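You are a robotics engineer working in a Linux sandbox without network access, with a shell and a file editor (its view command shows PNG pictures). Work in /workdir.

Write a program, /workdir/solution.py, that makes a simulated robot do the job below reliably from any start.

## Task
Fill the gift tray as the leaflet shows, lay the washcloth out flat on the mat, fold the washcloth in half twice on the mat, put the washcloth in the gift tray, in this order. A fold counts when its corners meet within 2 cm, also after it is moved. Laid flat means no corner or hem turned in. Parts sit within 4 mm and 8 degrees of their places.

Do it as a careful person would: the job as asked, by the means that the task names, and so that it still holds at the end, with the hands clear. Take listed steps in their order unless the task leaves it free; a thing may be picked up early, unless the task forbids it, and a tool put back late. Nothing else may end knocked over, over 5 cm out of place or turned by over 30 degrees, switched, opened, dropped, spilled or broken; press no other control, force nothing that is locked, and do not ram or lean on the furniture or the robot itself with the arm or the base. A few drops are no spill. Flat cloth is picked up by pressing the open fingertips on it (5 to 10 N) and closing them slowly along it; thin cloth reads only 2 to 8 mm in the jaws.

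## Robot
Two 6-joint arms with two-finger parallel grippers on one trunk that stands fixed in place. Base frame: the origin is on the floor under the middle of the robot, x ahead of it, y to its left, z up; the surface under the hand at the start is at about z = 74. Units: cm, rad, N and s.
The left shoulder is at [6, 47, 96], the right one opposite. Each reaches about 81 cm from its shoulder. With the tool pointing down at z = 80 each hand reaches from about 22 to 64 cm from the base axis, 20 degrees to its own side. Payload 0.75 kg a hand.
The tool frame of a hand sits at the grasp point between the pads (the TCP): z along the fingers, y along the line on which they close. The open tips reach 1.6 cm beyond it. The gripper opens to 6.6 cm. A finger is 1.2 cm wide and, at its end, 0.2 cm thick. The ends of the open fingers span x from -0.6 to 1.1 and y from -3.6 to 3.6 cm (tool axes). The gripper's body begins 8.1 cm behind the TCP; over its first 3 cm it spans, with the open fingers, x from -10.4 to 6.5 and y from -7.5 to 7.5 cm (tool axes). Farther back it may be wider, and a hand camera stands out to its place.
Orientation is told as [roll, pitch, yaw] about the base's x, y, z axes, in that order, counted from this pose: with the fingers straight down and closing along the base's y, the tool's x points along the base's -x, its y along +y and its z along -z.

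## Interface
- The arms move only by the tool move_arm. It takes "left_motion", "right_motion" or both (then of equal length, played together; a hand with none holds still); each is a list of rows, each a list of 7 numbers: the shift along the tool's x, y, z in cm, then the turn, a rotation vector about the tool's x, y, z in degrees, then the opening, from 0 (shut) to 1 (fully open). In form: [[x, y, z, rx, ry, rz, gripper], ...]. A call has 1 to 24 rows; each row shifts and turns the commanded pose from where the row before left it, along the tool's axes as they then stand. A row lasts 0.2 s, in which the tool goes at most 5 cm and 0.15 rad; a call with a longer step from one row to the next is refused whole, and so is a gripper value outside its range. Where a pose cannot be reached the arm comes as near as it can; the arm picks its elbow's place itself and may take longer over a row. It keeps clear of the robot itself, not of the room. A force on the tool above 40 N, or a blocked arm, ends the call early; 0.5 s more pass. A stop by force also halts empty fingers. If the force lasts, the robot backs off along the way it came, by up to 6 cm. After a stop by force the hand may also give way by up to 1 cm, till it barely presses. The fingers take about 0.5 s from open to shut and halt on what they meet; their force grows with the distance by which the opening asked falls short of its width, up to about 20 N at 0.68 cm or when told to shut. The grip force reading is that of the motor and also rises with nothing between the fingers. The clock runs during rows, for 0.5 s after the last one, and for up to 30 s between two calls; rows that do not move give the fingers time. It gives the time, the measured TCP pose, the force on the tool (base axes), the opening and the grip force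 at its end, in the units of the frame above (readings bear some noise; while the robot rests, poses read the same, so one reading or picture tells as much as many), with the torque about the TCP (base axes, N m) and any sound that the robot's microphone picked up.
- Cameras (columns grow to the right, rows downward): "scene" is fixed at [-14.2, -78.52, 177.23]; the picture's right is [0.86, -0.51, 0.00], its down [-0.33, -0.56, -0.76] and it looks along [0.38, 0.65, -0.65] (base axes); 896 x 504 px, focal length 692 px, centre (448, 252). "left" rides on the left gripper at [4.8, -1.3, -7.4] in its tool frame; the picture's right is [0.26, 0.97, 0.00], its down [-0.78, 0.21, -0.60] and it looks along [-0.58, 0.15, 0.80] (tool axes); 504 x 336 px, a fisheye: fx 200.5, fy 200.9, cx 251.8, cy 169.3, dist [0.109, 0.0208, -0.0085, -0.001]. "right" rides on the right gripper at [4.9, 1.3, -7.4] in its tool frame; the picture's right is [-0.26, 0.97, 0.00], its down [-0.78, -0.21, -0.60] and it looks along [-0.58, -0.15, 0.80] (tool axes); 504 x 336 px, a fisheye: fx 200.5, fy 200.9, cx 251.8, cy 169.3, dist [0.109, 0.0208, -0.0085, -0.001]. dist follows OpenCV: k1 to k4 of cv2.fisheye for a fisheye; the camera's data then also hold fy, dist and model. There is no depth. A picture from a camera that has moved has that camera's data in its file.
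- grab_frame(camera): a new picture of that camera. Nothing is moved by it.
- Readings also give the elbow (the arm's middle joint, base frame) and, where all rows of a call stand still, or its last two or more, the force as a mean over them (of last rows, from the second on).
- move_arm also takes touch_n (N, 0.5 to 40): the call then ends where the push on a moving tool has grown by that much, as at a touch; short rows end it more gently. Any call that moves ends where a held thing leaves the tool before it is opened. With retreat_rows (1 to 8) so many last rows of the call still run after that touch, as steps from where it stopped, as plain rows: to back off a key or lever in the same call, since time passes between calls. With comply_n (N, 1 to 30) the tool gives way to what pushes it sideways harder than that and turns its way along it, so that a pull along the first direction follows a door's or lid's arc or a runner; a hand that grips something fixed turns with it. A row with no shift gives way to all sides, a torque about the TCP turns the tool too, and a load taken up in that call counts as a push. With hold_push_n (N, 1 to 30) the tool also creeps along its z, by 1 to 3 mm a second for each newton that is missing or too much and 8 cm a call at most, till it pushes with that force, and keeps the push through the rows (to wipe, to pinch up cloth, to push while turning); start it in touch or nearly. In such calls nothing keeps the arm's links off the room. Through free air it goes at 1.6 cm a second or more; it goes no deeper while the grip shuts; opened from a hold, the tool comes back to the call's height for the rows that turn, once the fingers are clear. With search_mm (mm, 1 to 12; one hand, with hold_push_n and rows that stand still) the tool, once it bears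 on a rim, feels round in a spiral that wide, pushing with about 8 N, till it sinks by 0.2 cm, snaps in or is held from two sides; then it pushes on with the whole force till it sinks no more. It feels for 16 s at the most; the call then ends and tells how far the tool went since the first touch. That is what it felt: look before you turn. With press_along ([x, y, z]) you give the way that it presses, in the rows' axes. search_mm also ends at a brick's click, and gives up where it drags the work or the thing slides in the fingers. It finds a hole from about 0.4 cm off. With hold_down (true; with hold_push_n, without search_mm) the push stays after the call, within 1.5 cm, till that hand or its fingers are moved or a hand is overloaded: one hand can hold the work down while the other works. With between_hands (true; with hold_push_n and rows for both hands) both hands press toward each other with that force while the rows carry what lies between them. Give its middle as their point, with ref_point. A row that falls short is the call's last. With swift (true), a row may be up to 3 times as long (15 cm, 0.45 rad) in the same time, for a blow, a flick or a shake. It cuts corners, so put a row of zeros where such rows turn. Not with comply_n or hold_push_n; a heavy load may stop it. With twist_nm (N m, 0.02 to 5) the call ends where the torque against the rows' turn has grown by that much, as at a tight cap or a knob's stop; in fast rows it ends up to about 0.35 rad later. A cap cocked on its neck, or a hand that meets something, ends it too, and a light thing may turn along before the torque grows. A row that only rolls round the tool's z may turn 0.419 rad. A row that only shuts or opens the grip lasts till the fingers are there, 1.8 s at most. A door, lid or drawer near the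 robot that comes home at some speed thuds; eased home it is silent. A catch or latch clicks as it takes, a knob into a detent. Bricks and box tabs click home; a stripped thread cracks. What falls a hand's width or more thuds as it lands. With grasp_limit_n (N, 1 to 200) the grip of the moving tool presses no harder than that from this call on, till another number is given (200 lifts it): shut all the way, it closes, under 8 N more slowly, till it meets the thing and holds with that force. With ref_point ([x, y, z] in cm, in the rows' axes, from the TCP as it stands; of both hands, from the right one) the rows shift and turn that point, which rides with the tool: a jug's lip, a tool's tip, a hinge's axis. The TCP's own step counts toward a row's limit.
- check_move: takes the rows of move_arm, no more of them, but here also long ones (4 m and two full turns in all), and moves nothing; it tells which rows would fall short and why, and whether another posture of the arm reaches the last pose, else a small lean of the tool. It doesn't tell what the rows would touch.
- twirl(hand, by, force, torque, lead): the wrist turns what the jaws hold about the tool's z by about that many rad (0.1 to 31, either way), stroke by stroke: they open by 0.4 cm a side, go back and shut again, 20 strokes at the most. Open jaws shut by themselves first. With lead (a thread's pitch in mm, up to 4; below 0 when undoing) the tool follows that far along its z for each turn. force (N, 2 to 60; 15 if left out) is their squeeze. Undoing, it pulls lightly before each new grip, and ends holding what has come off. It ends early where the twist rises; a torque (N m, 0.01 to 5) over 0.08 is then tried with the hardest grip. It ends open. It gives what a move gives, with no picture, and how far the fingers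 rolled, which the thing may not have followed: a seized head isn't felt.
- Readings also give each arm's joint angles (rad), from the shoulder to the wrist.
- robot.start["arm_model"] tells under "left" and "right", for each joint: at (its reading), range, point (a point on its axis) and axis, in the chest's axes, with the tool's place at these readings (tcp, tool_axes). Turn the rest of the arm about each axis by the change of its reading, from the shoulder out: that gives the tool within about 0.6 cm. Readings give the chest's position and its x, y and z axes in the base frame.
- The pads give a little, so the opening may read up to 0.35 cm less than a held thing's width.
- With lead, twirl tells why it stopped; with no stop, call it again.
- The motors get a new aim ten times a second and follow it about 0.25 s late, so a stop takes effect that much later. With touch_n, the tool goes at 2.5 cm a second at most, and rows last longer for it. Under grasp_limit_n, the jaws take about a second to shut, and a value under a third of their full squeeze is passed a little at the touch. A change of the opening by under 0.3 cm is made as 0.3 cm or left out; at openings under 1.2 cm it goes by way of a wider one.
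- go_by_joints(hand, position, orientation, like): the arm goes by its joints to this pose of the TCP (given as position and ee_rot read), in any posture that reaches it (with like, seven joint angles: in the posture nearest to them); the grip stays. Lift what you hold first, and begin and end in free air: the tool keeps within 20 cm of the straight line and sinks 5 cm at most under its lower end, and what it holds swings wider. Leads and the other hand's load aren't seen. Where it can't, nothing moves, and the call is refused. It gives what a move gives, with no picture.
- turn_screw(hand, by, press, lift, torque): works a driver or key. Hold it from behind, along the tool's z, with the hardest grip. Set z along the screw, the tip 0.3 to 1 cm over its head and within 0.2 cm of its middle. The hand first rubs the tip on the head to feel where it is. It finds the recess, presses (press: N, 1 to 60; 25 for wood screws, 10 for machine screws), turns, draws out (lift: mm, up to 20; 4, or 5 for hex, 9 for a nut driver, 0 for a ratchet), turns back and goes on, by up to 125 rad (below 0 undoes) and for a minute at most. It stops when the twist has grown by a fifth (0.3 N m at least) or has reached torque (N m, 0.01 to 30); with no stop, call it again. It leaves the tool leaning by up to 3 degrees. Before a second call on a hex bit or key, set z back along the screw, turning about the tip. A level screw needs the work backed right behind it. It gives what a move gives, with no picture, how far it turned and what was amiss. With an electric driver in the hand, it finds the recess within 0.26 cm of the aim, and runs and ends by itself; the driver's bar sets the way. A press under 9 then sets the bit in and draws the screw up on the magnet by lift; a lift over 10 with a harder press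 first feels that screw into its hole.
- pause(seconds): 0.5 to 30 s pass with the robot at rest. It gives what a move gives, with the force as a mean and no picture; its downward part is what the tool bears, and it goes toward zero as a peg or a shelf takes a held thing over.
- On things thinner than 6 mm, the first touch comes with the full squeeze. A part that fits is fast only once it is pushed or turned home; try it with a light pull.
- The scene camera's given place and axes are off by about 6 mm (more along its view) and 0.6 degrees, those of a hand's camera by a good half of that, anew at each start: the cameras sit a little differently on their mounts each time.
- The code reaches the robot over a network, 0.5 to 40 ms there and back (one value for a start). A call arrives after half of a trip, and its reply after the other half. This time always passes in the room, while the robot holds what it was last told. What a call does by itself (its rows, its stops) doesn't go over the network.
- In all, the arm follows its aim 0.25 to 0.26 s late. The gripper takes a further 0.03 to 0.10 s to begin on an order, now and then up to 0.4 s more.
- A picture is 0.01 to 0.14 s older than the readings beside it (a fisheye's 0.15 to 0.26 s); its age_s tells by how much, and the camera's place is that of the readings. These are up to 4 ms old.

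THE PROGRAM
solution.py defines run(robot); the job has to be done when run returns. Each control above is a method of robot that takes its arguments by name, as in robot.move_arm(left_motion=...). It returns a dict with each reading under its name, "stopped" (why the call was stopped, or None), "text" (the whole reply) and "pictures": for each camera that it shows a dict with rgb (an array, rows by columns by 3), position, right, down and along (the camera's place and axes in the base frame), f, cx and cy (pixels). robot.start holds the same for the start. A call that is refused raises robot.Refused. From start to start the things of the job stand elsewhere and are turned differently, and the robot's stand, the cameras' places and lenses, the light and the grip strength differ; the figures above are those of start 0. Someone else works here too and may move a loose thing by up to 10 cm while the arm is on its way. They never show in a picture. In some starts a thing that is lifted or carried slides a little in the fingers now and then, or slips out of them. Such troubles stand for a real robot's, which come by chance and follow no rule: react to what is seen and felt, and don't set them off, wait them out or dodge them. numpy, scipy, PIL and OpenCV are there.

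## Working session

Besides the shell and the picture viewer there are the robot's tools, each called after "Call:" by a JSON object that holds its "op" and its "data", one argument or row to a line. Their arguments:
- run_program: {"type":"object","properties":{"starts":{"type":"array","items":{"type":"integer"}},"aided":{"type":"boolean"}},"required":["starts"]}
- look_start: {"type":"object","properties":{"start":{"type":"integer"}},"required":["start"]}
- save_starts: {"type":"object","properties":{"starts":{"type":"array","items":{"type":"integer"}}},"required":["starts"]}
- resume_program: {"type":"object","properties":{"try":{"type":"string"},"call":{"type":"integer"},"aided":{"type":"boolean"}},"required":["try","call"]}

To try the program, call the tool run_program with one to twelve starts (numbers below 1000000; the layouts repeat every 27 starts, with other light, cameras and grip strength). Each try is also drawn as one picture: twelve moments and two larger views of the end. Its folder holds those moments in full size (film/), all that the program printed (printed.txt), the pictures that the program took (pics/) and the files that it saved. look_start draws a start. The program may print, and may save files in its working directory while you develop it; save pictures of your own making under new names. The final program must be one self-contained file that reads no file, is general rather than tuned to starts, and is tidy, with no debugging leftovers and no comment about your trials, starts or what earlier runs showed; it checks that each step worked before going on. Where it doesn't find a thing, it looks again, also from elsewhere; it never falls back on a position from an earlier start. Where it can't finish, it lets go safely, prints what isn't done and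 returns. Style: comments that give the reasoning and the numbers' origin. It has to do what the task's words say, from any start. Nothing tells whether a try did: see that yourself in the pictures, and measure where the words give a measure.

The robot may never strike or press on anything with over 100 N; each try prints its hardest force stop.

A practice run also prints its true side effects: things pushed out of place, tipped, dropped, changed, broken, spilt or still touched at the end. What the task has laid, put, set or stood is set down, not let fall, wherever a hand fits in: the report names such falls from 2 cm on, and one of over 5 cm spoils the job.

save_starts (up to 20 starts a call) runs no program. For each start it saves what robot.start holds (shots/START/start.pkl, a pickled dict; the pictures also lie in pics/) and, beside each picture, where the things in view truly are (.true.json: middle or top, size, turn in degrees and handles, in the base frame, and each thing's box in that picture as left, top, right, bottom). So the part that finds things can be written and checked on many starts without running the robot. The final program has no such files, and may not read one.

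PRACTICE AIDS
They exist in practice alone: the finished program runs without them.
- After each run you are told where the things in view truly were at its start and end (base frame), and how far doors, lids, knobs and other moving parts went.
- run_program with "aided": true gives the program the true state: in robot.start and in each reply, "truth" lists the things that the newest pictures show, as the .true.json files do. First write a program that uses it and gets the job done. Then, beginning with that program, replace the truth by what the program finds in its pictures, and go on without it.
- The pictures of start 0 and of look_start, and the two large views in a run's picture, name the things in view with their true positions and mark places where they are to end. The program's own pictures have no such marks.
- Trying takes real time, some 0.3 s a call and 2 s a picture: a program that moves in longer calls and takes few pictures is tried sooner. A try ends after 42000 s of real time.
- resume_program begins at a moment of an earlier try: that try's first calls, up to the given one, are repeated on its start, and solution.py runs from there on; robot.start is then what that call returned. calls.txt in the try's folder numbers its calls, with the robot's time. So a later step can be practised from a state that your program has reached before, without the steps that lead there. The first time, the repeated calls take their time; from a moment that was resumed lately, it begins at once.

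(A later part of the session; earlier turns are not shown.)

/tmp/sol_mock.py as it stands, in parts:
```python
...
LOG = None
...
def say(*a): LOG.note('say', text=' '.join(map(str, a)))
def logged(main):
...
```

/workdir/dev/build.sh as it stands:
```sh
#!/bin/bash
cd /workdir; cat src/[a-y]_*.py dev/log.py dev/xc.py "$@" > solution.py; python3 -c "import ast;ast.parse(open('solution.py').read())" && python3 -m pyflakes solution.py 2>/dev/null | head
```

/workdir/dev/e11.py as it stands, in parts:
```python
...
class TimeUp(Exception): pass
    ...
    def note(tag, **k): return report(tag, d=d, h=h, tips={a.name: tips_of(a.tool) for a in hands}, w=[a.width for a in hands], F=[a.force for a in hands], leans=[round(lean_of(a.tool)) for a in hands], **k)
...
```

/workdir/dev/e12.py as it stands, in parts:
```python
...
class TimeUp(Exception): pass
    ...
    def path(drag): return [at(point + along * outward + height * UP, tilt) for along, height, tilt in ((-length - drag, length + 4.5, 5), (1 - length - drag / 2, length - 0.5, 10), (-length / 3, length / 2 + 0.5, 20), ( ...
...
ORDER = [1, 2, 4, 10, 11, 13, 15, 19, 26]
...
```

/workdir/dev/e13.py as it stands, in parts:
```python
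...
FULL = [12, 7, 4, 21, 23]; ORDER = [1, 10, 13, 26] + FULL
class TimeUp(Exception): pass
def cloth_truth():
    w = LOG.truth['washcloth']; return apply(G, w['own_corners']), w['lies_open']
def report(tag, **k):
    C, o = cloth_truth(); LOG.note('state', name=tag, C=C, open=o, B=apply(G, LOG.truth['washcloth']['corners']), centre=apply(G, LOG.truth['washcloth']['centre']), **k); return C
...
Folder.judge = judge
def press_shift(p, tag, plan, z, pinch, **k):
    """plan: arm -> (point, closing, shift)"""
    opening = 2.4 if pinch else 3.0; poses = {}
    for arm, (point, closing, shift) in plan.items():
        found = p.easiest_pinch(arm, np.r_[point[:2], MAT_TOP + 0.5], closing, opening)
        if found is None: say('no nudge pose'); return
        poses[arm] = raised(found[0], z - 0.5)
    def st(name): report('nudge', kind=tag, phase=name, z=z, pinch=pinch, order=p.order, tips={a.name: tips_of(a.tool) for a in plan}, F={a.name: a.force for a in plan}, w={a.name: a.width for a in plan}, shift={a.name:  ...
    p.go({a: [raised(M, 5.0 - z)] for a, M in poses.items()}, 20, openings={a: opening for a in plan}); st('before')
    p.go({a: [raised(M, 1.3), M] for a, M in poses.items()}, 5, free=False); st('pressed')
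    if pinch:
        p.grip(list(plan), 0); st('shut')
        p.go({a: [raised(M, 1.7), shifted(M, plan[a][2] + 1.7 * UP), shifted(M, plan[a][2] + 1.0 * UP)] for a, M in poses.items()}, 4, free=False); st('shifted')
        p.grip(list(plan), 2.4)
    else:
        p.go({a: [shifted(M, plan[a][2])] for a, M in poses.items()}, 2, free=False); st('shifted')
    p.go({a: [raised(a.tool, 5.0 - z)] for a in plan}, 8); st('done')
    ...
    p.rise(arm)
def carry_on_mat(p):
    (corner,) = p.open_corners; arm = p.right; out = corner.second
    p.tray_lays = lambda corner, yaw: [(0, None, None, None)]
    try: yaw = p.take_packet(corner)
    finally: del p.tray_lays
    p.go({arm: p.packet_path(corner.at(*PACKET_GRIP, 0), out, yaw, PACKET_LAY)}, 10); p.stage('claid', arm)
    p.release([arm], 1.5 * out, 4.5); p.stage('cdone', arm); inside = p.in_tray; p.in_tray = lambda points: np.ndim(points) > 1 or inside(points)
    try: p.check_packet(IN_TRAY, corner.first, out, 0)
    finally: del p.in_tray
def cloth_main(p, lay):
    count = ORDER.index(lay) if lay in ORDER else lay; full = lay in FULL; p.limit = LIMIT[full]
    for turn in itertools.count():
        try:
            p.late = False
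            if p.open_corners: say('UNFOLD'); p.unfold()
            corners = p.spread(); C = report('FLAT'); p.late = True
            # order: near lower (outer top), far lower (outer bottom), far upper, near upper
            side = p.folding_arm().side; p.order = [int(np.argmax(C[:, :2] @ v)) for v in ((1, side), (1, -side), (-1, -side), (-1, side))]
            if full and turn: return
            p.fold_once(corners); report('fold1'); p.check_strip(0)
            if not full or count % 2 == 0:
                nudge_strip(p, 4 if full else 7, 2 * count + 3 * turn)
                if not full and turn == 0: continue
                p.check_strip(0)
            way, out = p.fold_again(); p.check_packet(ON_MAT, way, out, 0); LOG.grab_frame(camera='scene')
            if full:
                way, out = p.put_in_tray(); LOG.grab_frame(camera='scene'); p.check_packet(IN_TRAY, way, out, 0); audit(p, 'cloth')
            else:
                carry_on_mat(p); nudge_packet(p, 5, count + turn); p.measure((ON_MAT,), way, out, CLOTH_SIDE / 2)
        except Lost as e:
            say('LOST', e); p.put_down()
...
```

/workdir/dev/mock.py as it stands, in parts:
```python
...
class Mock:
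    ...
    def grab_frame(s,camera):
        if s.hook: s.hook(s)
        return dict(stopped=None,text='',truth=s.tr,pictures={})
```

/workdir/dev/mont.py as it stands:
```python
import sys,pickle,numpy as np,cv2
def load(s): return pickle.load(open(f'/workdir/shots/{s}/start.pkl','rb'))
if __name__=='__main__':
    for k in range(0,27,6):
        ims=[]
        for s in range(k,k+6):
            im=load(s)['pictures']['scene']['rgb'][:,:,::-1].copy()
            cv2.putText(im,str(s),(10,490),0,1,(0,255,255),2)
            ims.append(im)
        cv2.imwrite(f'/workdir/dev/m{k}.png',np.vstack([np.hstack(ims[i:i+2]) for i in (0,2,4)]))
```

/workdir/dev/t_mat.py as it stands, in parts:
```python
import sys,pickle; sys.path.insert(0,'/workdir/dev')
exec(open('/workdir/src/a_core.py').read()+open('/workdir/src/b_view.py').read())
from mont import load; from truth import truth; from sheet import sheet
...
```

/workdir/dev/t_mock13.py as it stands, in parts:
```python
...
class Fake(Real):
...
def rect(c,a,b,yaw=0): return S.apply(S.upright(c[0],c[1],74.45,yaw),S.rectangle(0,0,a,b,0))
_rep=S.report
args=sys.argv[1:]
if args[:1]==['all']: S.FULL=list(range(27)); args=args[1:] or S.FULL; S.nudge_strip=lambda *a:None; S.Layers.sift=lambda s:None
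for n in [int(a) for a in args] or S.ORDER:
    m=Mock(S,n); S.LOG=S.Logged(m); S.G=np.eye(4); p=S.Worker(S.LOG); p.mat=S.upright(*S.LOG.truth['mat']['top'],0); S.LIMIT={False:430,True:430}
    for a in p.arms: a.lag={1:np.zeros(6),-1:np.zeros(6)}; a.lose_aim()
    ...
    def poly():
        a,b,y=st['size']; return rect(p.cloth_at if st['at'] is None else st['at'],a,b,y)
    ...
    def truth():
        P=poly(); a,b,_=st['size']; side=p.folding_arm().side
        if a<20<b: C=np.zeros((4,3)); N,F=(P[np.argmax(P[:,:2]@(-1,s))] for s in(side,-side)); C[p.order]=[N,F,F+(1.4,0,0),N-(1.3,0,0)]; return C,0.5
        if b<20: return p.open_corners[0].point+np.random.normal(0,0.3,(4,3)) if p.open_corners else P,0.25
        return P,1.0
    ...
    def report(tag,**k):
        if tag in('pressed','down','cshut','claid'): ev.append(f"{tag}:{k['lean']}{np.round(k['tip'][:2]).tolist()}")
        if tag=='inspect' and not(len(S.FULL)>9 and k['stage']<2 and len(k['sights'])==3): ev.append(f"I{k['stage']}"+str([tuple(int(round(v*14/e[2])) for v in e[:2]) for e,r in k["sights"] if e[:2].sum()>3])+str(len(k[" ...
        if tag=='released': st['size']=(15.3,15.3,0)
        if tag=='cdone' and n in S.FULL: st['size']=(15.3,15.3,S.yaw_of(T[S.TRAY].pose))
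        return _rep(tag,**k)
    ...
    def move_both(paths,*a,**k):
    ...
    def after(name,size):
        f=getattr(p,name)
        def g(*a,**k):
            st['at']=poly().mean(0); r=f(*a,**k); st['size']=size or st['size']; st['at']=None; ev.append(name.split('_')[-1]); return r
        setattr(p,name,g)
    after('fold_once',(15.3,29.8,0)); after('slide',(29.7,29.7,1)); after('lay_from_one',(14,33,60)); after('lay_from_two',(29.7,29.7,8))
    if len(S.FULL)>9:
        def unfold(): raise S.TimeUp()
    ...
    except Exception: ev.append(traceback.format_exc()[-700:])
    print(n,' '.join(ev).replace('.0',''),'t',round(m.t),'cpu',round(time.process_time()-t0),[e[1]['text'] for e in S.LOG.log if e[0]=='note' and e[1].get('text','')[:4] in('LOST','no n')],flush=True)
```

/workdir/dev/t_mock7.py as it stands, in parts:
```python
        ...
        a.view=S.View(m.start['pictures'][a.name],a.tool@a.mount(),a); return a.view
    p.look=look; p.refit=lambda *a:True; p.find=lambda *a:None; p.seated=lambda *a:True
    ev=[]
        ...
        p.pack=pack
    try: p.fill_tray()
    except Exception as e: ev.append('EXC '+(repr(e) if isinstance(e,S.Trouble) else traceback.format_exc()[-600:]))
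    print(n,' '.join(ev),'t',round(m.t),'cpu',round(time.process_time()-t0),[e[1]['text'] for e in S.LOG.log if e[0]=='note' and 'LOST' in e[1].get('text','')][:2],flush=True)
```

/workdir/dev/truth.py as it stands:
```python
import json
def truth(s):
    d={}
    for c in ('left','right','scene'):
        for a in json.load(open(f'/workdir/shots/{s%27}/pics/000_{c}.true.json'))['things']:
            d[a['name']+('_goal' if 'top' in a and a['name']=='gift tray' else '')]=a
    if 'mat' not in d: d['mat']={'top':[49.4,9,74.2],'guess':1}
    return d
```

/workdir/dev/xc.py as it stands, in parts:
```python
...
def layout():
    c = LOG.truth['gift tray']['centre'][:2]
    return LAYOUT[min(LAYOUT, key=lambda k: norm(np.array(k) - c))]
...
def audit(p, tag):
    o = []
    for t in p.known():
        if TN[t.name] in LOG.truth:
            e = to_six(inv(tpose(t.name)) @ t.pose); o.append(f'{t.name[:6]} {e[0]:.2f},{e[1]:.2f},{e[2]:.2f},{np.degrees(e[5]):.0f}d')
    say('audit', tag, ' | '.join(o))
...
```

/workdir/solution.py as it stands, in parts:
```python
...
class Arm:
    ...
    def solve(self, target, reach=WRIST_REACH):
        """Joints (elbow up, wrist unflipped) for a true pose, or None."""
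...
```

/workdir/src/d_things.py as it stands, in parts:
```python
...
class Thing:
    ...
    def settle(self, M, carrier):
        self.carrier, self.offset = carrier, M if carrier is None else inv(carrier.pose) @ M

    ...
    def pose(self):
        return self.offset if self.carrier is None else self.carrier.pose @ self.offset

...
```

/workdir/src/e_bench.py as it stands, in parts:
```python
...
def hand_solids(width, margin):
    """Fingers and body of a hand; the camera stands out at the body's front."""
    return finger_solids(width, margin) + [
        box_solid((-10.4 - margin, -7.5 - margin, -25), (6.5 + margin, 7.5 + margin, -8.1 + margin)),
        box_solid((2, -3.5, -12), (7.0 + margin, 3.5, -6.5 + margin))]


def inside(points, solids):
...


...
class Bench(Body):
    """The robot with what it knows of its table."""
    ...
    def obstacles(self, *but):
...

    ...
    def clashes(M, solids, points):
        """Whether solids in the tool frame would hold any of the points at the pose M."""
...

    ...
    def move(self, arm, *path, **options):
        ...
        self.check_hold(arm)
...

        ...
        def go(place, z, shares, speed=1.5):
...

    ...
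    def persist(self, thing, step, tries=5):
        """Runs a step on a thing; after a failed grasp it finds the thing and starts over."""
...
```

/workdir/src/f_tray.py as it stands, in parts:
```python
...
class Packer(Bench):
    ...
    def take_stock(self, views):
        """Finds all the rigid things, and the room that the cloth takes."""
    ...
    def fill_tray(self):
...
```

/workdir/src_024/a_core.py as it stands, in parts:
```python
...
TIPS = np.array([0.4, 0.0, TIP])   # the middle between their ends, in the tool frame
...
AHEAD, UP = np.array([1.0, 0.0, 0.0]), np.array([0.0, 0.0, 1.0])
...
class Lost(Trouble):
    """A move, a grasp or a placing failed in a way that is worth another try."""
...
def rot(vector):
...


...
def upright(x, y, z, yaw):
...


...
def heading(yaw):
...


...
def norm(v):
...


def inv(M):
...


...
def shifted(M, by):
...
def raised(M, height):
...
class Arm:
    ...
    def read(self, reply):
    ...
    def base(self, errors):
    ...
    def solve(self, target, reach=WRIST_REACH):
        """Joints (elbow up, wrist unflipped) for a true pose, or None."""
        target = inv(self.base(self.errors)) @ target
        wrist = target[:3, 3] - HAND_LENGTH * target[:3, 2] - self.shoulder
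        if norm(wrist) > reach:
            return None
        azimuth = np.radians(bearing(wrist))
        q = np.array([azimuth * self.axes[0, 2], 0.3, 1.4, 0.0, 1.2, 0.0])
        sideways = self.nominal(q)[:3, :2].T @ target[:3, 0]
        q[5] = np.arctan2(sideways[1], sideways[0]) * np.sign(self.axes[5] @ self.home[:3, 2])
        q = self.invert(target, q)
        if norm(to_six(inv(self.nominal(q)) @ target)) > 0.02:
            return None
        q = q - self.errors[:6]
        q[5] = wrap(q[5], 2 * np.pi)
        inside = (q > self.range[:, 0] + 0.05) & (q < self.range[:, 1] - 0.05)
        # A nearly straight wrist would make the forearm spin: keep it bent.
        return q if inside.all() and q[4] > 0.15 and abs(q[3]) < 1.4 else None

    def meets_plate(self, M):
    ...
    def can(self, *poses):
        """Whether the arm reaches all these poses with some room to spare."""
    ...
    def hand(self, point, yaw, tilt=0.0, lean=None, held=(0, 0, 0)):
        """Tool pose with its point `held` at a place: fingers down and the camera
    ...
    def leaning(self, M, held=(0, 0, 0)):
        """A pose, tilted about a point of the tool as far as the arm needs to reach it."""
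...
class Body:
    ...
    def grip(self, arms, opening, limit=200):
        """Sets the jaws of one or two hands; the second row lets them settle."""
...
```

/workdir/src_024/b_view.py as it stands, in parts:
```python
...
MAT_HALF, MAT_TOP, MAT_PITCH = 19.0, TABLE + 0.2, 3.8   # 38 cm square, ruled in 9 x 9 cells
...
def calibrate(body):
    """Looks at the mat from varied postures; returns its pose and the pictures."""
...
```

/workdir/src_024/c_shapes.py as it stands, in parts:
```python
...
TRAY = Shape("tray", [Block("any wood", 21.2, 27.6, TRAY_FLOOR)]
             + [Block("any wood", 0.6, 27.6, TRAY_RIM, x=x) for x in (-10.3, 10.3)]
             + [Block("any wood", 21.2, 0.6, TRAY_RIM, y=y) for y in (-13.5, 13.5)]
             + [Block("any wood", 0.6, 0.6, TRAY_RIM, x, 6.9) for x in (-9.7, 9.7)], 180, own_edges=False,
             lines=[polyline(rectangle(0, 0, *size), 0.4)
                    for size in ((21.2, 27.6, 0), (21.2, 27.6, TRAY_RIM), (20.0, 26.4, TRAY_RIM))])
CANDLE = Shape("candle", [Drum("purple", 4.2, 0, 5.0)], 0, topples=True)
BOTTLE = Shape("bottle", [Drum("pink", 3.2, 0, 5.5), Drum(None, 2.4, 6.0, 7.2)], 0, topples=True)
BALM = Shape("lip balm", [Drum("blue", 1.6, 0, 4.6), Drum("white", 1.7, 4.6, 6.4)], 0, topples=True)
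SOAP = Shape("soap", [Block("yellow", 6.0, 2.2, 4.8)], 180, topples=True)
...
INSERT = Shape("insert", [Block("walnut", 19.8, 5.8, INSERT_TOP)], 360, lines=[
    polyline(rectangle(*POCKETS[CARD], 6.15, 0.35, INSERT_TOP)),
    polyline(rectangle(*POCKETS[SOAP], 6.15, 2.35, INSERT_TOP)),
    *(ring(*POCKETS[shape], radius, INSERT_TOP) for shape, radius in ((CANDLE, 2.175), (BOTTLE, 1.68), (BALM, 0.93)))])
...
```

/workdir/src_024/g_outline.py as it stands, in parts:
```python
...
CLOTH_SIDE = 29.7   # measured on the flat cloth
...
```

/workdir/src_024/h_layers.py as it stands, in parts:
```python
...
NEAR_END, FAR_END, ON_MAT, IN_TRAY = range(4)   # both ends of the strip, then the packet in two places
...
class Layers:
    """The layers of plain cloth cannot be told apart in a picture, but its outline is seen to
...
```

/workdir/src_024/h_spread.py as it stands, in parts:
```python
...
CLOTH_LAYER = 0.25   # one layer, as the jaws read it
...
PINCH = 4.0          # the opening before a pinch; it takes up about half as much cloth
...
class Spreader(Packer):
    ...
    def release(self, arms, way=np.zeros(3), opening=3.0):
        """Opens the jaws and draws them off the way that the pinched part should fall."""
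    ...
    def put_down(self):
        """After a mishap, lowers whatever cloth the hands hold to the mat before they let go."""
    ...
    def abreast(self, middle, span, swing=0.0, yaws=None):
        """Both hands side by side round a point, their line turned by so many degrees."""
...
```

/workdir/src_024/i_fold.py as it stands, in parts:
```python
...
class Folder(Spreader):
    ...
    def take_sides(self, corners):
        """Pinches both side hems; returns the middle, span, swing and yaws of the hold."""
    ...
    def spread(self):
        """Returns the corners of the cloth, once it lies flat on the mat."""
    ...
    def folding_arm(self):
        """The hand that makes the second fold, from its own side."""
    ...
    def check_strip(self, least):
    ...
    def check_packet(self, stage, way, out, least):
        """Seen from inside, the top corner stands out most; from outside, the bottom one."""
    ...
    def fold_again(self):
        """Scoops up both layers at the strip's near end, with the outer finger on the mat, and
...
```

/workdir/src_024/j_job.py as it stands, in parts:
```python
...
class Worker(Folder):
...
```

```bash
cd /workdir; python3 - <<'EOF'
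s=open('dev/e13.py').read()
head=s[s.index('class TimeUp'):s.index('def press_shift')]
carry=s[s.index('def carry_on_mat'):s.index('def cloth_main')]
body='''# ---- lay experiments (tilted hand) and fake slips ----
LIMIT = {False: 640, True: 1150}
FULL = []; ORDER = [1, 13, 19, 11, 17, 10]; RIGID = [4, 7, 2]
'''+head+carry+'''
FOLD_SHIFT, FOLD_SKEW = -0.65, 0.7
Z = (0, 0, 0, 0)
# name: A tilts, B tilts, drag
VAR = {'base': (Z, Z, 7), 'b30': (Z, (30, 30, 30, 30), 7), 'b45': (Z, (45, 45, 45, 45), 7), 'b45-0': (Z, (45, 45, 20, 0), 7),
       'b45-30': (Z, (45, 45, 35, 30), 7), 'b65-30': (Z, (65, 65, 40, 30), 7), 'b60': (Z, (60, 60, 60, 55), 7),
       'b45d4': (Z, (45, 45, 45, 45), 4), 'b65-30d4': (Z, (65, 65, 40, 30), 4), 'b65-0d4': (Z, (65, 65, 25, 0), 4),
       'a-25b45': ((-25, -25, -25, -20), (45, 45, 45, 45), 7), 'both45': ((45, 45, 45, 45), (45, 45, 45, 45), 7),
       'b0-45': (Z, (0, 0, 30, 45), 7), 'based3': (Z, Z, 3)}
def tilted(arm, point, yaw, tilt):
    M = arm.leaning(arm.hand(point, yaw, tilt, 0, TIPS), TIPS)
    while arm.meets_plate(shifted(M, -0.5 * AHEAD)): M = shifted(M, 0.5 * AHEAD)
    return M
def tilt_paths(p, holds, end, length, name):
    A, B, drag = VAR[name]; paths = {}
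    steps = ((-length - drag, length + 2.5), (2.5 - length - drag / 3, length - 2.5), (-3, 3.2), (0, 1.0))
    for arm, (offset, yaw) in holds.items():
        paths[arm] = []
        for (along, height), tilt, more in zip(steps, A if arm is p.folding_arm() else B, (0, 0, 0.6, 1)):
            extra = more * np.interp(abs(tilt), (0, 20, 30, 45, 55, 65), (0, 0.3, 0.8, 2.0, 3.2, 4.0))
            paths[arm].append(tilted(arm, end + offset + (along - 1.5 * np.sin(np.radians(tilt)) - 0.6 * extra) * AHEAD + (height + extra) * UP, yaw, tilt))
    return paths
def offsets(p):
    C = cloth_truth()[0][p.order]; way = -p.folding_arm().side * heading(90); a, b = C[3] - C[0], C[2] - C[1]
    return np.array([a @ way, -a[0], b @ way, -b[0]])
def metric(o): return max(norm(np.array([1.75 - o[0], o[1] - 0.5])) + 0.2, norm(o[2:]))
def sample(p, name, phase):
    o = offsets(p); report('lay', var=name, phase=phase, o=o, order=p.order, tools={a.name: a.tool for a in p.arms}, near=p.folding_arm().name, w=[a.width for a in p.arms]); return metric(o)
def fold_once(p, corners, turn):
    middle, span, swing, yaws = p.take_sides(corners)
    length = CLOTH_SIDE / 2 - PINCH / 2
    lifts = [p.abreast(middle + height * UP, span, swing, yaws) for height in (3, length + 3)]
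    p.go({arm: lifts[0][arm] + lifts[1][arm] for arm in p.arms}, 12, free=False)
    x, y = p.mat[:2, 3]
    end = np.array([max(44, x - 2.5), np.clip(6.5 * p.folding_arm().side, y - 3.2, y + 3.2), MAT_TOP])
    holds = {arm: (arm.side * span / 2 * heading(90), yaws[arm] - swing) for arm in p.arms}
    p.cloth_at = end - 6 * AHEAD; base = tilt_paths(p, holds, end, length, 'base')
    up = {arm: tilted(arm, end + offset - 5 * AHEAD + (length + 4) * UP, yaw, 0) for arm, (offset, yaw) in holds.items()}
    def lay(name, first, untilt):
        paths = tilt_paths(p, holds, end, length, name)
        if not all(arm.can(*path) for arm, path in paths.items()): say('cannot', name); return None
        if not p.move_both({arm: ([] if first else [up[arm]]) + path[:1] for arm, path in paths.items()}, 16, free=False): say('short', name); return None
        sample(p, name, 'hang')
        if not p.move_both({arm: path[1:] for arm, path in paths.items()}, 12, free=False): say('short', name); return None
        got = {(name, False): sample(p, name, 'end')}
        if untilt and (VAR[name][1][3] or VAR[name][0][3]):
            p.move_both({arm: path[-1:] for arm, path in base.items()}, 8, free=False); got[name, True] = sample(p, name, 'untilted')
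        return got
    if not p.scores: names = list(VAR); names = names[p.count % 3 * 4:] + names[:p.count % 3 * 4]
    else: names = list(dict.fromkeys(k[0] for k in sorted(p.scores, key=lambda k: np.mean(p.scores[k]))))[:3]
    for k, name in enumerate(names):
        for key, m in (lay(name, k == 0, True) or {}).items(): p.scores.setdefault(key, []).append(m)
        if min(arm.width for arm in p.arms) < CLOTH_LAYER: raise Lost('dropped')
    def rank(key): return np.mean(p.scores[key]) + 0.3 * (key in p.released) + (0 if key[1] else VAR[key[0]][1][3] / 300)
    key = min(p.scores, key=rank); p.released.append(key); say('CHOSEN', key, p.scores[key]); lay(key[0], False, key[1])
    p.release(p.arms, AHEAD); sample(p, key[0], 'released')
def cloth_main(p, lay):
    p.count = ORDER.index(lay) if lay in ORDER else lay; p.limit = LIMIT[False]; p.scores = {}; p.released = []
    for turn in itertools.count():
        try:
            p.late = False
            if p.open_corners: say('UNFOLD'); p.unfold()
            corners = p.spread(); C = report('FLAT'); p.late = True
            side = p.folding_arm().side; p.order = [int(np.argmax(C[:, :2] @ v)) for v in ((1, side), (1, -side), (-1, -side), (-1, side))]
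            fold_once(p, corners, turn); report('fold1'); p.check_strip(0)
            way, out = p.fold_again(); p.check_packet(ON_MAT, way, out, 0); LOG.grab_frame(camera='scene')
            if LOG.time < 760: carry_on_mat(p)
        except Lost as e:
            say('LOST', e); p.put_down()
# ---- fake slips
DROPS = {4: {INSERT: [(0, -3.5, 8.7, 0), (2, 9, 5.0, 12)]}, 7: {INSERT: [(1, 13.0, 5.5, 0)], SOAP: [1], BALM: [1]}, 2: {INSERT: [(0, 2, 8.7, 20)], CANDLE: [1], BOTTLE: [1]}}
_fit_in = Bench.fit_in
def fit_in(self, arm, thing, *a):
    todo = self.drops.get(thing.shape)
    if todo:
        d = todo.pop(0); tray = self.things[TRAY].pose
        if thing.shape is INSERT: goals = [arm.leaning(tray @ upright(*d) @ inv(thing.offset))]
        else: goals = [raised(arm.tool, h) @ pose(R=rot([0, np.radians(t), 0])) for h in (0.5, 2, 4) for t in (55, -55, 45, -45)]
        goals = [M for M in goals if arm.can(M, raised(M, 5)) and (thing.shape is INSERT or not self.clashes(M, hand_solids(6.6, 0.5), self.obstacles(thing)))]
        if goals:
            (self.travel if thing.shape is INSERT else self.move)(arm, goals[0], speed=15); M = thing.pose; thing.settle(M, None)
            self.grip(arm, 6.6); self.move(arm, raised(goals[0], 5)); self.grip(arm, 0); LOG.grab_frame(camera='scene'); raise Lost('FAKE slip of the ' + thing.name)
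        say('no fake drop')
    return _fit_in(self, arm, thing, *a)
Bench.fit_in = fit_in; Bench.drops = {}
_travel = Bench.travel
def travel(self, *a, **k):
    if LOG.time > LIMIT[True]: raise TimeUp()
    return _travel(self, *a, **k)
Bench.travel = travel
def main(robot):
    global G
    p = Worker(robot); p.mat, views = calibrate(p); lay = layout()
    LOG.note('cal', mat=p.mat, errors={a.name: a.errors for a in p.arms}, mounts={a.name: a.mounts for a in p.arms})
    G = p.mat @ inv(upright(*LOG.truth['mat']['top'], 0))
    p.take_stock(views); audit(p, 'stock')
    try:
        if lay in RIGID: p.drops = DROPS[lay]; p.fill_tray(); audit(p, 'filled'); return
        p.persist(p.things[TRAY], p.clear_mat)
        p.cloth_at = p.cloth_points.mean(0); p.cloth_points = np.zeros((0, 3))
        cloth_main(p, lay)
    except TimeUp: pass
run = logged(main)
'''
open('dev/e14.py','w').write(body)
m=open('dev/t_mock13.py').read()
m=m.replace("if args[:1]==['all']: S.FULL=list(range(27)); args=args[1:] or S.FULL; S.nudge_strip=lambda *a:None; S.Layers.sift=lambda s:None","S.Layers.sift=lambda s:None")
m=m.replace("after('fold_once',(15.3,29.8,0));","fo=FO\n    def fold_once(*a):\n        st['at']=poly().mean(0); fo(*a); st['size']=(15.3,29.8,0); st['at']=None; ev.append('once')\n    S.fold_once=fold_once;")
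m=m.replace("_rep=S.report","_rep=S.report; FO=S.fold_once")
m=m.replace("S.LIMIT={False:430,True:430}","S.LIMIT={False:330,True:4300}")
m=m.replace("in('LOST','no n')","in('LOST','cann','shor','CHOS')")
m=m.replace("if tag=='inspect' and","if tag=='lay' and k['phase']=='end': ev.append(k['var']+':'+','.join(str(round(np.degrees(np.arctan2(M[0,2],-M[2,2])))) for M in k['tools'].values()))\n        if 0 and")
open('dev/t_mock14.py','w').write(m)
EOF
dev/build.sh dev/e14.py; (timeout 500 python3 dev/t_mock14.py 1 13 19 > /tmp/m1.txt 2>&1 & timeout 500 python3 dev/t_mock14.py 11 17 10 > /tmp/m2.txt 2>&1; wait); cat /tmp/m1.txt /tmp/m2.txt | cut -c1-1500 | head -60
```

```text
1 mat 44,-6 base:0,0 b30:30,0 b45:45,0 b45-0:0,0 b45-30:30,0 b65-30:30,0 b45d4:45,0 b65-30d4:30,0 b65-0d4:0,0 a-25b45:45,-20 b0-45:45,0 based3:0,0 base:0,0 once ghts=self.layers.sights[corner.stage], order=self.order)
               ~~~~~~~~^^^^^^^^^^^^^^^^^^^^^^^
  File "/workdir/solution.py", line 2626, in inspect
    view = self.glance(arms, corner, (0, 0, 18))
  File "/workdir/solution.py", line 2617, in glance
    M = self.eyeing(arm, eye, corner) if not any(offset[:2]) or self.in_sight(eye, edges).all() else None
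        ~~~~~~~~~~~^^^^^^^^^^^^^^^^^^
  File "/workdir/solution.py", line 2605, in eyeing
    if view.at(view.clear, around).min() > 0.99:
       ~~~~~~~^^^^^^^^^^^^^^^^^^^^
  File "/workdir/solution.py", line 531, in at
    return sample(image, self.project(points))
TypeError: sample() missing 1 required positional argument: 'phase'
 t 121 cpu 2 ['cannot b60', 'cannot both45', "CHOSEN ('base', False) [np.float64(29.7)]"]
13 mat 44,4 b45-30:0,30 b65-30:0,30 b45d4:0,45 b65-30d4:0,30 b65-0d4:0,0 a-25b45:-20,45 b0-45:0,45 based3:0,0 base:0,0 b30:0,30 b45:0,45 b45-0:0,0 b45-30:0,30 once ghts=self.layers.sights[corner.stage], order=self.order)
               ~~~~~~~~^^^^^^^^^^^^^^^^^^^^^^^
  File "/workdir/solution.py", line 2626, in inspect
    view = self.glance(arms, corner, (0, 0, 18))
  File "/workdir/solution.py", line 2617, in glance
    M = self.eyeing(arm, eye, corner) if not any(offset[:2]) or self.in_sight(eye, edges).all() else None
        ~~~~~~~~~~~^^^^^^^^^^^^^^^^^^
  File "/workdir/solution.py", line 2605, in eyeing
    if view.at(view.clear, around).min() > 0.99:
       ~~~~~~~^^^^^^^^^^^^^^^^^^^^
  File "/workdir/solution.py", line 531, in at
    return sample(image, self.project(points))
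TypeError: sample() missing 1 required positional argument: 'phase'
 t 122 cpu 2 ['cannot b60', 'cannot both45', "CHOSEN ('b45-30', True) [np.float64(29.700000000000003)]"]
19 mat 39,-21 slide b65-30d4:31,0 b65-0d4:11,0 a-25b45:45,-20 b0-45:45,0 based3:11,0 base:11,0 b30:31,0 b45:45,0 b45-0:11,0 b45-30:31,0 b65-30:31,0 b60:55,0 b45d4:45,0 b65-30d4:31,0 once ghts=self.layers.sights[corner.stage], order=self.order)
               ~~~~~~~~^^^^^^^^^^^^^^^^^^^^^^^
  File "/workdir/solution.py", line 2626, in inspect
    view = self.glance(arms, corner, (0, 0, 18))
  File "/workdir/solution.py", line 2617, in glance
    M = self.eyeing(arm, eye, corner) if not any(offset[:2]) or self.in_sight(eye, edges).all() else None
        ~~~~~~~~~~~^^^^^^^^^^^^^^^^^^
  File "/workdir/solution.py", line 2605, in eyeing
    if view.at(view.clear, around).min() > 0.99:
       ~~~~~~~^^^^^^^^^^^^^^^^^^^^
  File "/workdir/solution.py", line 531, in at
    return sample(image, self.project(points))
TypeError: sample() missing 1 required positional argument: 'phase'
 t 139 cpu 3 ['cannot both45', "CHOSEN ('b65-30d4', True) [np.float64(29.7)]"]
11 mat 39,-11 slide base:0,0 b30:30,0 b45:45,0 b45-0:0,0 b45-30:30,0 b65-30:30,0 b45d4:45,0 b65-30d4:30,0 b65-0d4:0,0 a-25b45:45,-20 b0-45:45,0 based3:0,0 base:0,0 once ghts=self.layers.sights[corner.stage], order=self.order)
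               ~~~~~~~~^^^^^^^^^^^^^^^^^^^^^^^
  File "/workdir/solution.py", line 2626, in inspect
    view = self.glance(arms, corner, (0, 0, 18))
  File "/workdir/solution.py", line 2617, in glance
    M = self.eyeing(arm, eye, corner) if not any(offset[:2]) or self.in_sight(eye, edges).all() else None
        ~~~~~~~~~~~^^^^^^^^^^^^^^^^^^
  File "/workdir/solution.py", line 2605, in eyeing
    if view.at(view.clear, around).min() > 0.99:
       ~~~~~~~^^^^^^^^^^^^^^^^^^^^
  File "/workdir/solution.py", line 531, in at
    return sample(image, self.project(points))
TypeError: sample() missing 1 required positional argument: 'phase'
 t 132 cpu 3 ['cannot b60', 'cannot both45', "CHOSEN ('base', False) [np.float64(29.7)]"]
17 mat 39,-1 slide b45-30:30,0 b65-30:30,0 b45d4:45,0 a-25b45:45,-20 b0-45:45,0 based3:0,0 base:0,0 b30:30,0 b45:45,0 b45-0:0,0 b45-30:30,0 once ghts=self.layers.sights[corner.stage], order=self.order)
               ~~~~~~~~^^^^^^^^^^^^^^^^^^^^^^^
  File "/workdir/solution.py", line 2626, in inspect
    view = self.glance(arms, corner, (0, 0, 18))
```

```bash
cd /workdir; sed -i 's/\bsample(p,/lay_sample(p,/g' dev/e14.py; dev/build.sh dev/e14.py; cat > /tmp/q.py <<'EOF'
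import sys,os; sys.path.insert(0,'/workdir/dev'); sys.path.insert(0,'/workdir'); os.chdir('/tmp')
import solution as S, numpy as np
from mock import Mock
m=Mock(S,1); a=m.arms['left']; print(a.range.T)
for y in (-4.3,0,7,11,16):
  for x,z in ((24,90),(31,85),(39,79),(41,77)):
    o=[]
    for t in (30,45,55,65):
        M=a.hand((x,y,z),-90,t,0,S.TIPS); q=a.solve(M); o.append(None if q is None else (q[2:].round(1).tolist(), 'P'*int(a.meets_plate(M))))
    print(y,x,z,*o)
EOF
python3 /tmp/q.py
```

```text
[[-3.05 -1.82  0.03 -3.05 -1.83 -3.05]
 [ 3.05  1.22  3.11  3.05  2.2   3.05]]
-4.3 24 90 ([1.2, -0.5, 1.3, 0.0], '') ([1.2, -0.8, 1.3, 0.2], '') ([1.3, -1.0, 1.3, 0.3], '') ([1.3, -1.2, 1.4, 0.5], '')
-4.3 31 85 ([1.1, -0.6, 1.2, -0.1], '') ([1.2, -0.9, 1.1, 0.2], '') ([1.3, -1.1, 1.2, 0.4], '') ([1.3, -1.2, 1.3, 0.5], '')
-4.3 39 79 ([1.0, -0.6, 1.1, -0.2], '') ([1.1, -0.9, 1.0, 0.1], '') ([1.1, -1.1, 1.0, 0.3], '') ([1.1, -1.3, 1.1, 0.5], '')
-4.3 41 77 ([0.9, -0.5, 1.1, -0.2], '') ([1.0, -0.9, 1.0, 0.1], '') ([1.1, -1.2, 1.0, 0.3], '') ([1.1, -1.4, 1.1, 0.5], '')
0 24 90 ([1.4, -0.6, 1.2, 0.1], '') ([1.5, -0.9, 1.2, 0.3], '') ([1.5, -1.0, 1.3, 0.4], '') ([1.5, -1.2, 1.4, 0.6], '')
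0 31 85 ([1.4, -0.6, 1.0, -0.0], '') ([1.5, -0.9, 1.1, 0.3], '') ([1.5, -1.1, 1.1, 0.5], '') ([1.5, -1.3, 1.2, 0.6], '')
0 39 79 ([1.2, -0.6, 0.9, -0.1], '') ([1.4, -1.0, 0.9, 0.3], '') ([1.4, -1.2, 1.0, 0.5], '') None
0 41 77 ([1.2, -0.6, 0.9, -0.1], '') ([1.3, -1.0, 0.9, 0.3], '') ([1.3, -1.3, 0.9, 0.5], '') None
7 24 90 ([1.8, -0.6, 1.1, 0.1], '') ([1.8, -0.9, 1.1, 0.4], '') ([1.9, -1.1, 1.2, 0.6], '') ([1.9, -1.2, 1.3, 0.7], '')
7 31 85 ([1.7, -0.7, 0.9, 0.1], '') ([1.8, -1.0, 0.9, 0.4], '') ([1.8, -1.2, 1.0, 0.6], '') ([1.9, -1.4, 1.2, 0.8], '')
7 39 79 ([1.6, -0.7, 0.8, -0.0], '') ([1.7, -1.2, 0.8, 0.5], '') ([1.7, -1.4, 0.9, 0.7], '') None
7 41 77 ([1.6, -0.7, 0.7, -0.0], '') ([1.7, -1.2, 0.8, 0.5], '') None None
11 24 90 ([1.9, -0.6, 1.0, 0.1], '') ([2.0, -0.9, 1.1, 0.5], '') ([2.0, -1.1, 1.2, 0.7], '') ([2.0, -1.2, 1.3, 0.8], '')
11 31 85 ([1.9, -0.7, 0.8, 0.1], '') ([2.0, -1.1, 0.9, 0.5], '') ([2.0, -1.3, 1.0, 0.7], '') None
11 39 79 ([1.8, -0.8, 0.7, 0.0], '') ([1.9, -1.3, 0.7, 0.6], '') None None
11 41 77 ([1.7, -0.8, 0.6, 0.0], '') ([1.8, -1.3, 0.7, 0.6], '') None None
16 24 90 ([2.1, -0.6, 1.0, 0.2], '') ([2.2, -1.0, 1.0, 0.5], '') ([2.2, -1.1, 1.1, 0.7], '') ([2.2, -1.3, 1.3, 0.9], '')
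16 31 85 ([2.1, -0.7, 0.7, 0.1], '') ([2.2, -1.2, 0.8, 0.6], '') ([2.2, -1.4, 1.0, 0.8], '') None
16 39 79 ([2.0, -0.9, 0.6, 0.1], '') None None None
16 41 77 ([1.9, -0.9, 0.5, 0.1], '') None None None
```

```bash
cd /workdir; python3 - <<'EOF'
p='src/a_core.py'; s=open(p).read()
s=s.replace("return q if inside.all() and q[4] > 0.15 and abs(q[3]) < 1.4 else None","return q if inside.all() and q[4] > 0.15 and abs(q[3]) < (1.4 if q[4] < 0.55 else 1.9) else None")
open(p,'w').write(s)
EOF
dev/build.sh dev/e14.py; (timeout 500 python3 dev/t_mock14.py 1 13 19 > /tmp/m1.txt 2>&1 & timeout 500 python3 dev/t_mock14.py 11 17 10 > /tmp/m2.txt 2>&1; wait); cat /tmp/m1.txt /tmp/m2.txt | grep -v '!!' | cut -c1-900 | head -40;  cat /tmp/m1.txt /tmp/m2.txt | grep '!!' | awk '{print $NF, $0}' | cut -c1-120 | shuf -n 8
```

```text
1 mat 44,-6 base:0,0 b30:30,0 b45:45,0 b45-0:0,0 b45-30:30,0 b65-30:30,0 b60:55,0 b45d4:45,0 b65-30d4:30,0 b65-0d4:0,0 a-25b45:45,-20 both45:45,45 b0-45:45,0 based3:0,0 base:0,0 once pressed:11[36, -20] down:8[35, 5] cshut:26[32, 5] claid:25[32, 5] one two slide base:0,0 b30:30,0 b45:45,0 b30:30,0 once pressed:11[36, -20] down:8[35, 5] cshut:26[32, 5] claid:25[32, 5] t 493 cpu 12 ["CHOSEN ('base', False) [np.float64(29.7)]", "CHOSEN ('b30', True) [np.float64(29.7), np.float64(29.7)]"]
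13 mat 44,4 b45-30:0,30 b65-30:0,30 b60:0,55 b45d4:0,45 b65-30d4:0,30 b65-0d4:0,0 a-25b45:-20,45 both45:45,45 b0-45:0,45 based3:0,0 base:0,0 b30:0,30 b45:0,45 b45-0:0,0 b45-30:0,30 once pressed:11[36, 20] down:8[35, -5] cshut:26[32, -5] claid:25[32, -5] one two slide b45-30:0,30 b65-30:0,30 b60:0,55 b65-30:0,30 once pressed:11[36, 20] down:8[35, -5] cshut:26[32, -5] claid:25[32, -5] t 486 cpu 12 ["CHOSEN ('b45-30', True) [np.float64(29.700000000000003)]", "CHOSEN ('b65-30', True) [np.float64(29.700000000000003), np.float64(29.700000000000003)]"]
19 mat 39,-21 slide b65-30d4:31,0 b65-0d4:11,0 a-25b45:45,-20 b0-45:45,0 based3:11,0 base:11,0 b30:31,0 b45:45,0 b45-0:11,0 b45-30:31,0 b65-30:31,0 b60:55,0 b45d4:45,0 b65-30d4:31,0 once pressed:11[36, -31] down:0[35, -6] cshut:26[32, -7] claid:25[32, -7] one two slide t 337 cpu 8 ['cannot both45', "CHOSEN ('b65-30d4', True) [np.float64(29.7)]"]
11 mat 39,-11 slide base:0,0 b30:30,0 b45:45,0 b45-0:0,0 b45-30:30,0 b65-30:30,0 b60:55,0 b45d4:45,0 b65-30d4:30,0 b65-0d4:0,0 a-25b45:45,-20 both45:45,45 b0-45:45,0 based3:0,0 base:0,0 once pressed:11[36, -21] down:4[35, 4] cshut:26[32, 3] claid:25[32, 3] one two slide t 336 cpu 7 ["CHOSEN ('base', False) [np.float64(29.7)]"]
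17 mat 39,-1 slide b45-30:30,0 b65-30:30,0 b60:55,0 b45d4:45,0 b65-30d4:30,0 b65-0d4:0,0 a-25b45:45,-20 both45:45,45 b0-45:45,0 based3:0,0 base:0,0 b30:30,0 b45:45,0 b45-0:0,0 b45-30:30,0 once pressed:11[36, -18] down:12[35, 8] cshut:26[32, 7] claid:25[32, 7] one two t 332 cpu 7 ["CHOSEN ('b45-30', True) [np.float64(29.7)]"]
10 mat 39,-6 slide b65-30d4:30,0 b65-0d4:0,0 a-25b45:45,-20 both45:45,45 b0-45:45,0 based3:0,0 base:0,0 b30:30,0 b45:45,0 b45-0:0,0 b45-30:30,0 b65-30:30,0 b60:55,0 b45d4:45,0 b65-30d4:30,0 once pressed:11[36, -20] down:8[35, 5] cshut:26[32, 5] claid:25[32, 5] one two slide t 337 cpu 7 ["CHOSEN ('b65-30d4', True) [np.float64(29.7)]"]
0.88]    !! right [ 38. -19.  80.] e 0.0 [ 0.99  0.46  2.19 -1.58  0.63  0.88]
]    !! left [41. 19. 78.] e 0.0 [ 0.93  0.53  2.13 -1.64  0.61  0.9 ]
0.88]    !! left [38. 19. 80.] e 0.0 [ 0.99  0.46  2.19 -1.58  0.63  0.88]
0.92]    !! right [ 37. -21.  80.] e 0.0 [ 0.99  0.42  2.25 -1.61  0.64  0.92]
0.83]    !! left [41. 19. 78.] e 0.0 [ 0.94  0.54  2.1  -1.57  0.62  0.83]
0.89]    !! right [ 38. -19.  80.] e 0.0 [ 0.99  0.46  2.19 -1.58  0.63  0.89]
0.87]    !! right [ 41. -21.  78.] e 0.0 [ 0.91  0.52  2.14 -1.62  0.61  0.87]
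0.82]    !! right [ 41. -17.  78.] e 0.0 [ 0.97  0.56  2.05 -1.54  0.62  0.82]
```

```bash
cd /workdir; sed -e 's/p.find=lambda \*a:None/p.find=lambda *a,**k:[]; p.spot=lambda *a,**k:True/' -i dev/t_mock7.py; sed -e 's/    try: p.fill_tray()/    p.drops=__import__("copy").copy({k:list(v) for k,v in S.DROPS.get(n,{}).items()}) if os.environ.get("DR") else {}\n    try: p.fill_tray()/' dev/t_mock7.py > dev/t_mock7b.py; (timeout 560 python3 dev/t_mock7b.py 0 1 2 3 4 5 6 7 8 9 10 11 12 13 > /tmp/m1.txt 2>&1 & timeout 560 python3 dev/t_mock7b.py 14 15 16 17 18 19 20 21 22 23 24 25 26 > /tmp/m2.txt 2>&1; wait); cat /tmp/m1.txt /tmp/m2.txt | sed 's/([-0-9,h]*)//g' | cut -c1-260
```

```text
0 shift [ 0. -6.] r:tray l:card r >30,0,-108 push 23.1>31.6 l:insert/0.6 >42,0,-87 r:insert/0.6  r:card  r:soap  r:candle  r:bottle  r:lip ba  l:card r >32,41,-108 t 206 cpu 14 []
1 shift [ 2. -5.] r:tray l:insert >30,0,-89 r:insert  l:card r >30,0,-63 r:card  r:soap  r:candle  r:bottle  r:lip ba  l:card r >38,22,-63 t 195 cpu 6 []
2 shift [0. 0.] push 23.2>30.2 l:insert >30,0,91 r:insert  l:card r >30,0,-93 r:card/0.4  r:soap  r:candle  r:bottle  r:lip ba  l:card r >39,42,-93 t 195 cpu 6 []
3 shift [  1. -11.] r:tray l:card r >30,0,-125 push 25.4>27.4 l:insert/0.6 >42,0,-87 r:insert/0.6  r:card  r:soap  r:candle  r:bottle  r:lip ba  l:card r >35,34,-125 t 210 cpu 13 []
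4 shift [-8. -2.] r:tray l:insert >34,0,-84 r:insert  l:card r >34,0,-57 r:card  r:soap  r:candle  r:bottle  r:lip ba  l:card r >44,38,-57 t 201 cpu 7 []
5 shift [  0. -14.] r:tray l:insert >30,0,-87 r:insert  l:card r >30,0,-63 r:card  r:soap  r:candle  r:bottle  r:lip ba  l:card r >34,40,-63 t 203 cpu 6 []
6 shift [ 7. -7.] r:tray l:insert >30,0,-64 r:insert  l:card l:card r >30,0,-70 r:card  r:soap  r:candle  r:bottle  r:lip ba  l:card r >27,30,-100 push 27.3>21.9 t 210 cpu 6 []
7 shift [  0. -15.] r:tray l:card r >34,0,-81 push 24.0>27.5 l:insert/1.6 >30,-12,-54 r:insert  r:card  r:soap  r:candle  r:bottle  r:lip ba  l:card r >36,16,-111 t 198 cpu 13 []
8 shift [  0. -17.] r:tray l:insert >30,0,118 r:insert  l:card r >30,0,-120 r:card/0.6  r:soap  r:candle  r:bottle  r:lip ba  l:card r >32,29,-120 t 193 cpu 6 []
9 shift [  0. -15.] r:tray l:insert >30,0,105 r:insert  l:card r >30,0,-110 r:card  r:soap  r:candle  r:bottle  r:lip ba  l:card r >38,29,-110 t 196 cpu 7 []
10 shift [  0. -10.] r:tray l:card r >30,0,-78 push 25.6>27.1 l:insert/1.7 >42,-4,93 r:insert  r:card  r:soap  r:candle  r:bottle  r:lip ba  l:card r >36,34,-78 t 212 cpu 13 []
11 shift [ 11. -17.] r:tray l:card r >30,0,-74 push 22.9>27.4 l:insert/0.6 >42,0,-62 r:insert/0.7  r:card  r:soap  r:candle  r:bottle  r:lip ba  l:card r >36,22,-104 t 201 cpu 9 []
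12 shift [-8. -8.] r:tray l:insert >34,0,-79 r:insert  l:card r >34,0,-118 r:card  r:soap  r:candle  r:bottle  r:lip ba  l:card r >48,24,-118 t 199 cpu 6 []
13 shift [-5.  0.] r:tray l:insert/1.1 >30,0,-86 r:insert  l:card r >30,0,-118 r:card  r:soap  r:candle  r:bottle  r:lip ba  l:card r >46,46,-118 t 202 cpu 7 []
14 shift [  0. -12.] r:tray l:insert >30,0,78 r:insert  l:card r/0.6 >30,0,-71 r:card  r:soap  r:candle  r:bottle  r:lip ba  l:card r >32,42,-71 push 31.9>29.5 t 204 cpu 7 []
15 shift [  0. -15.] r:tray push 24.6>29.1 l:insert >30,0,-90 r:insert  l:card r >30,0,-85 r:card  r:soap  r:candle  r:bottle  r:lip ba  l:card r >36,37,-85 t 208 cpu 7 []
16 missing ['card rest']
17 shift [  0. -13.] r:tray l:card r >30,0,-81 push 24.7>29.2 l:insert/0.6 >42,0,-98 r:insert/0.7  r:card  r:soap  r:candle  r:bottle  r:lip ba  l:card r >34,35,-81 t 203 cpu 12 []
18 shift [10. -3.] r:tray l:card r >30,0,-62 push 24.6>29.0 l:insert/0.7 >42,0,69 r:insert/0.8  r:card  r:soap  r:candle  r:bottle  r:lip ba  l:card r >38,42,-62 t 209 cpu 14 []
19 shift [  3. -11.] r:tray l:card r >30,-4,-101 push 24.8>27.3 l:insert/3.2 >46,-8,-28 r:insert  r:card  r:soap  r:candle  r:bottle  r:lip ba  l:card r >39,16,-101 t 215 cpu 21 []
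20 shift [0. 0.] l:card r >30,0,-100 push 23.4>27.4 l:insert/0.6 >42,0,-97 r:insert/0.6  r:card  r:soap  r:candle  r:bottle  r:lip ba  l:card r >33,27,-100 t 191 cpu 8 []
21 shift [0. 0.] l:insert >30,0,88 r:insert  l:card r >30,0,-61 r:card  r:soap  r:candle  r:bottle  r:lip ba  l:card r >34,34,-61 t 178 cpu 6 []
22 shift [ 0. -3.] r:tray l:card r >30,0,-99 push 24.1>27.6 l:insert/0.7 >38,-4,-98 r:insert  r:card  r:soap  r:candle  r:bottle  r:lip ba  l:card r >38,30,-99 t 210 cpu 8 []
23 shift [ 0. -6.] r:tray l:insert >30,0,89 r:insert  l:card r/2.1 >30,0,5 r:card  r:soap  r:candle  r:bottle  r:lip ba  l:card r >31,52,-55 push 31.5>27.8 t 221 cpu 7 []
24 shift [-2. -1.] r:tray l:insert/3.6 >34,4,-85 r:insert  l:card r >34,0,-83 r:card  r:soap  r:candle  r:bottle  r:lip ba  l:card r >40,39,-83 t 198 cpu 11 []
25 shift [  5. -18.] r:tray l:card r >30,0,-79 push 25.2>27.7 l:insert >38,4,-83 r:insert/0.7  r:card  r:soap  r:candle  r:bottle  r:lip ba  l:card r >38,29,-79 t 214 cpu 8 []
26 shift [ 3. -6.] r:tray l:insert >30,0,-89 r:insert  l:card r >30,0,-105 r:card  r:soap  r:candle  r:bottle  r:lip ba  l:card r >45,35,-105 t 196 cpu 6 []
```

```bash
cd /workdir; sed -i "s/if e\[0\]=='note' and 'LOST' in e\[1\].get('text','')\]\[:2\]/if e[0]=='note' and ('LOST' in e[1].get('text','') or 'fake' in e[1].get('text',''))][:8]/" dev/t_mock7b.py; DR=1 timeout 500 python3 dev/t_mock7b.py 4 7 2 2>&1 | sed 's/([-0-9,h]*)//g' | cut -c1-900
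```

```text
4 shift [-8. -2.] r:tray l:insert >34,0,-84 r:insert r:insert r:insert  l:card r >34,0,-57 r:card  r:soap  r:candle  r:bottle  r:lip ba  l:card r >44,38,-57 t 218 cpu 7 ['LOST FAKE slip of the insert', 'LOST FAKE slip of the insert']
7 shift [  0. -15.] r:tray l:card r >34,0,-81 push 24.0>27.5 l:insert/1.6 >30,-12,-54 r:insert r:insert  r:card  r:soap r:soap/3.2  r:candle  r:bottle  r:lip ba r:lip ba/2.5  l:card r >36,16,-111 t 232 cpu 12 ['LOST FAKE slip of the insert', 'LOST FAKE slip of the soap', 'LOST FAKE slip of the lip balm']
2 shift [0. 0.] push 23.2>30.2 l:insert >30,0,91 r:insert r:insert  l:card r >30,0,-93 r:card/0.4  r:soap  r:candle r:candle/2.6 >38,0,32 r:candle  r:bottle r:bottle/2.6  r:lip ba  l:card r >39,42,-93 t 242 cpu 8 ['LOST FAKE slip of the insert', 'LOST FAKE slip of the candle', 'LOST FAKE slip of the bottle']
```

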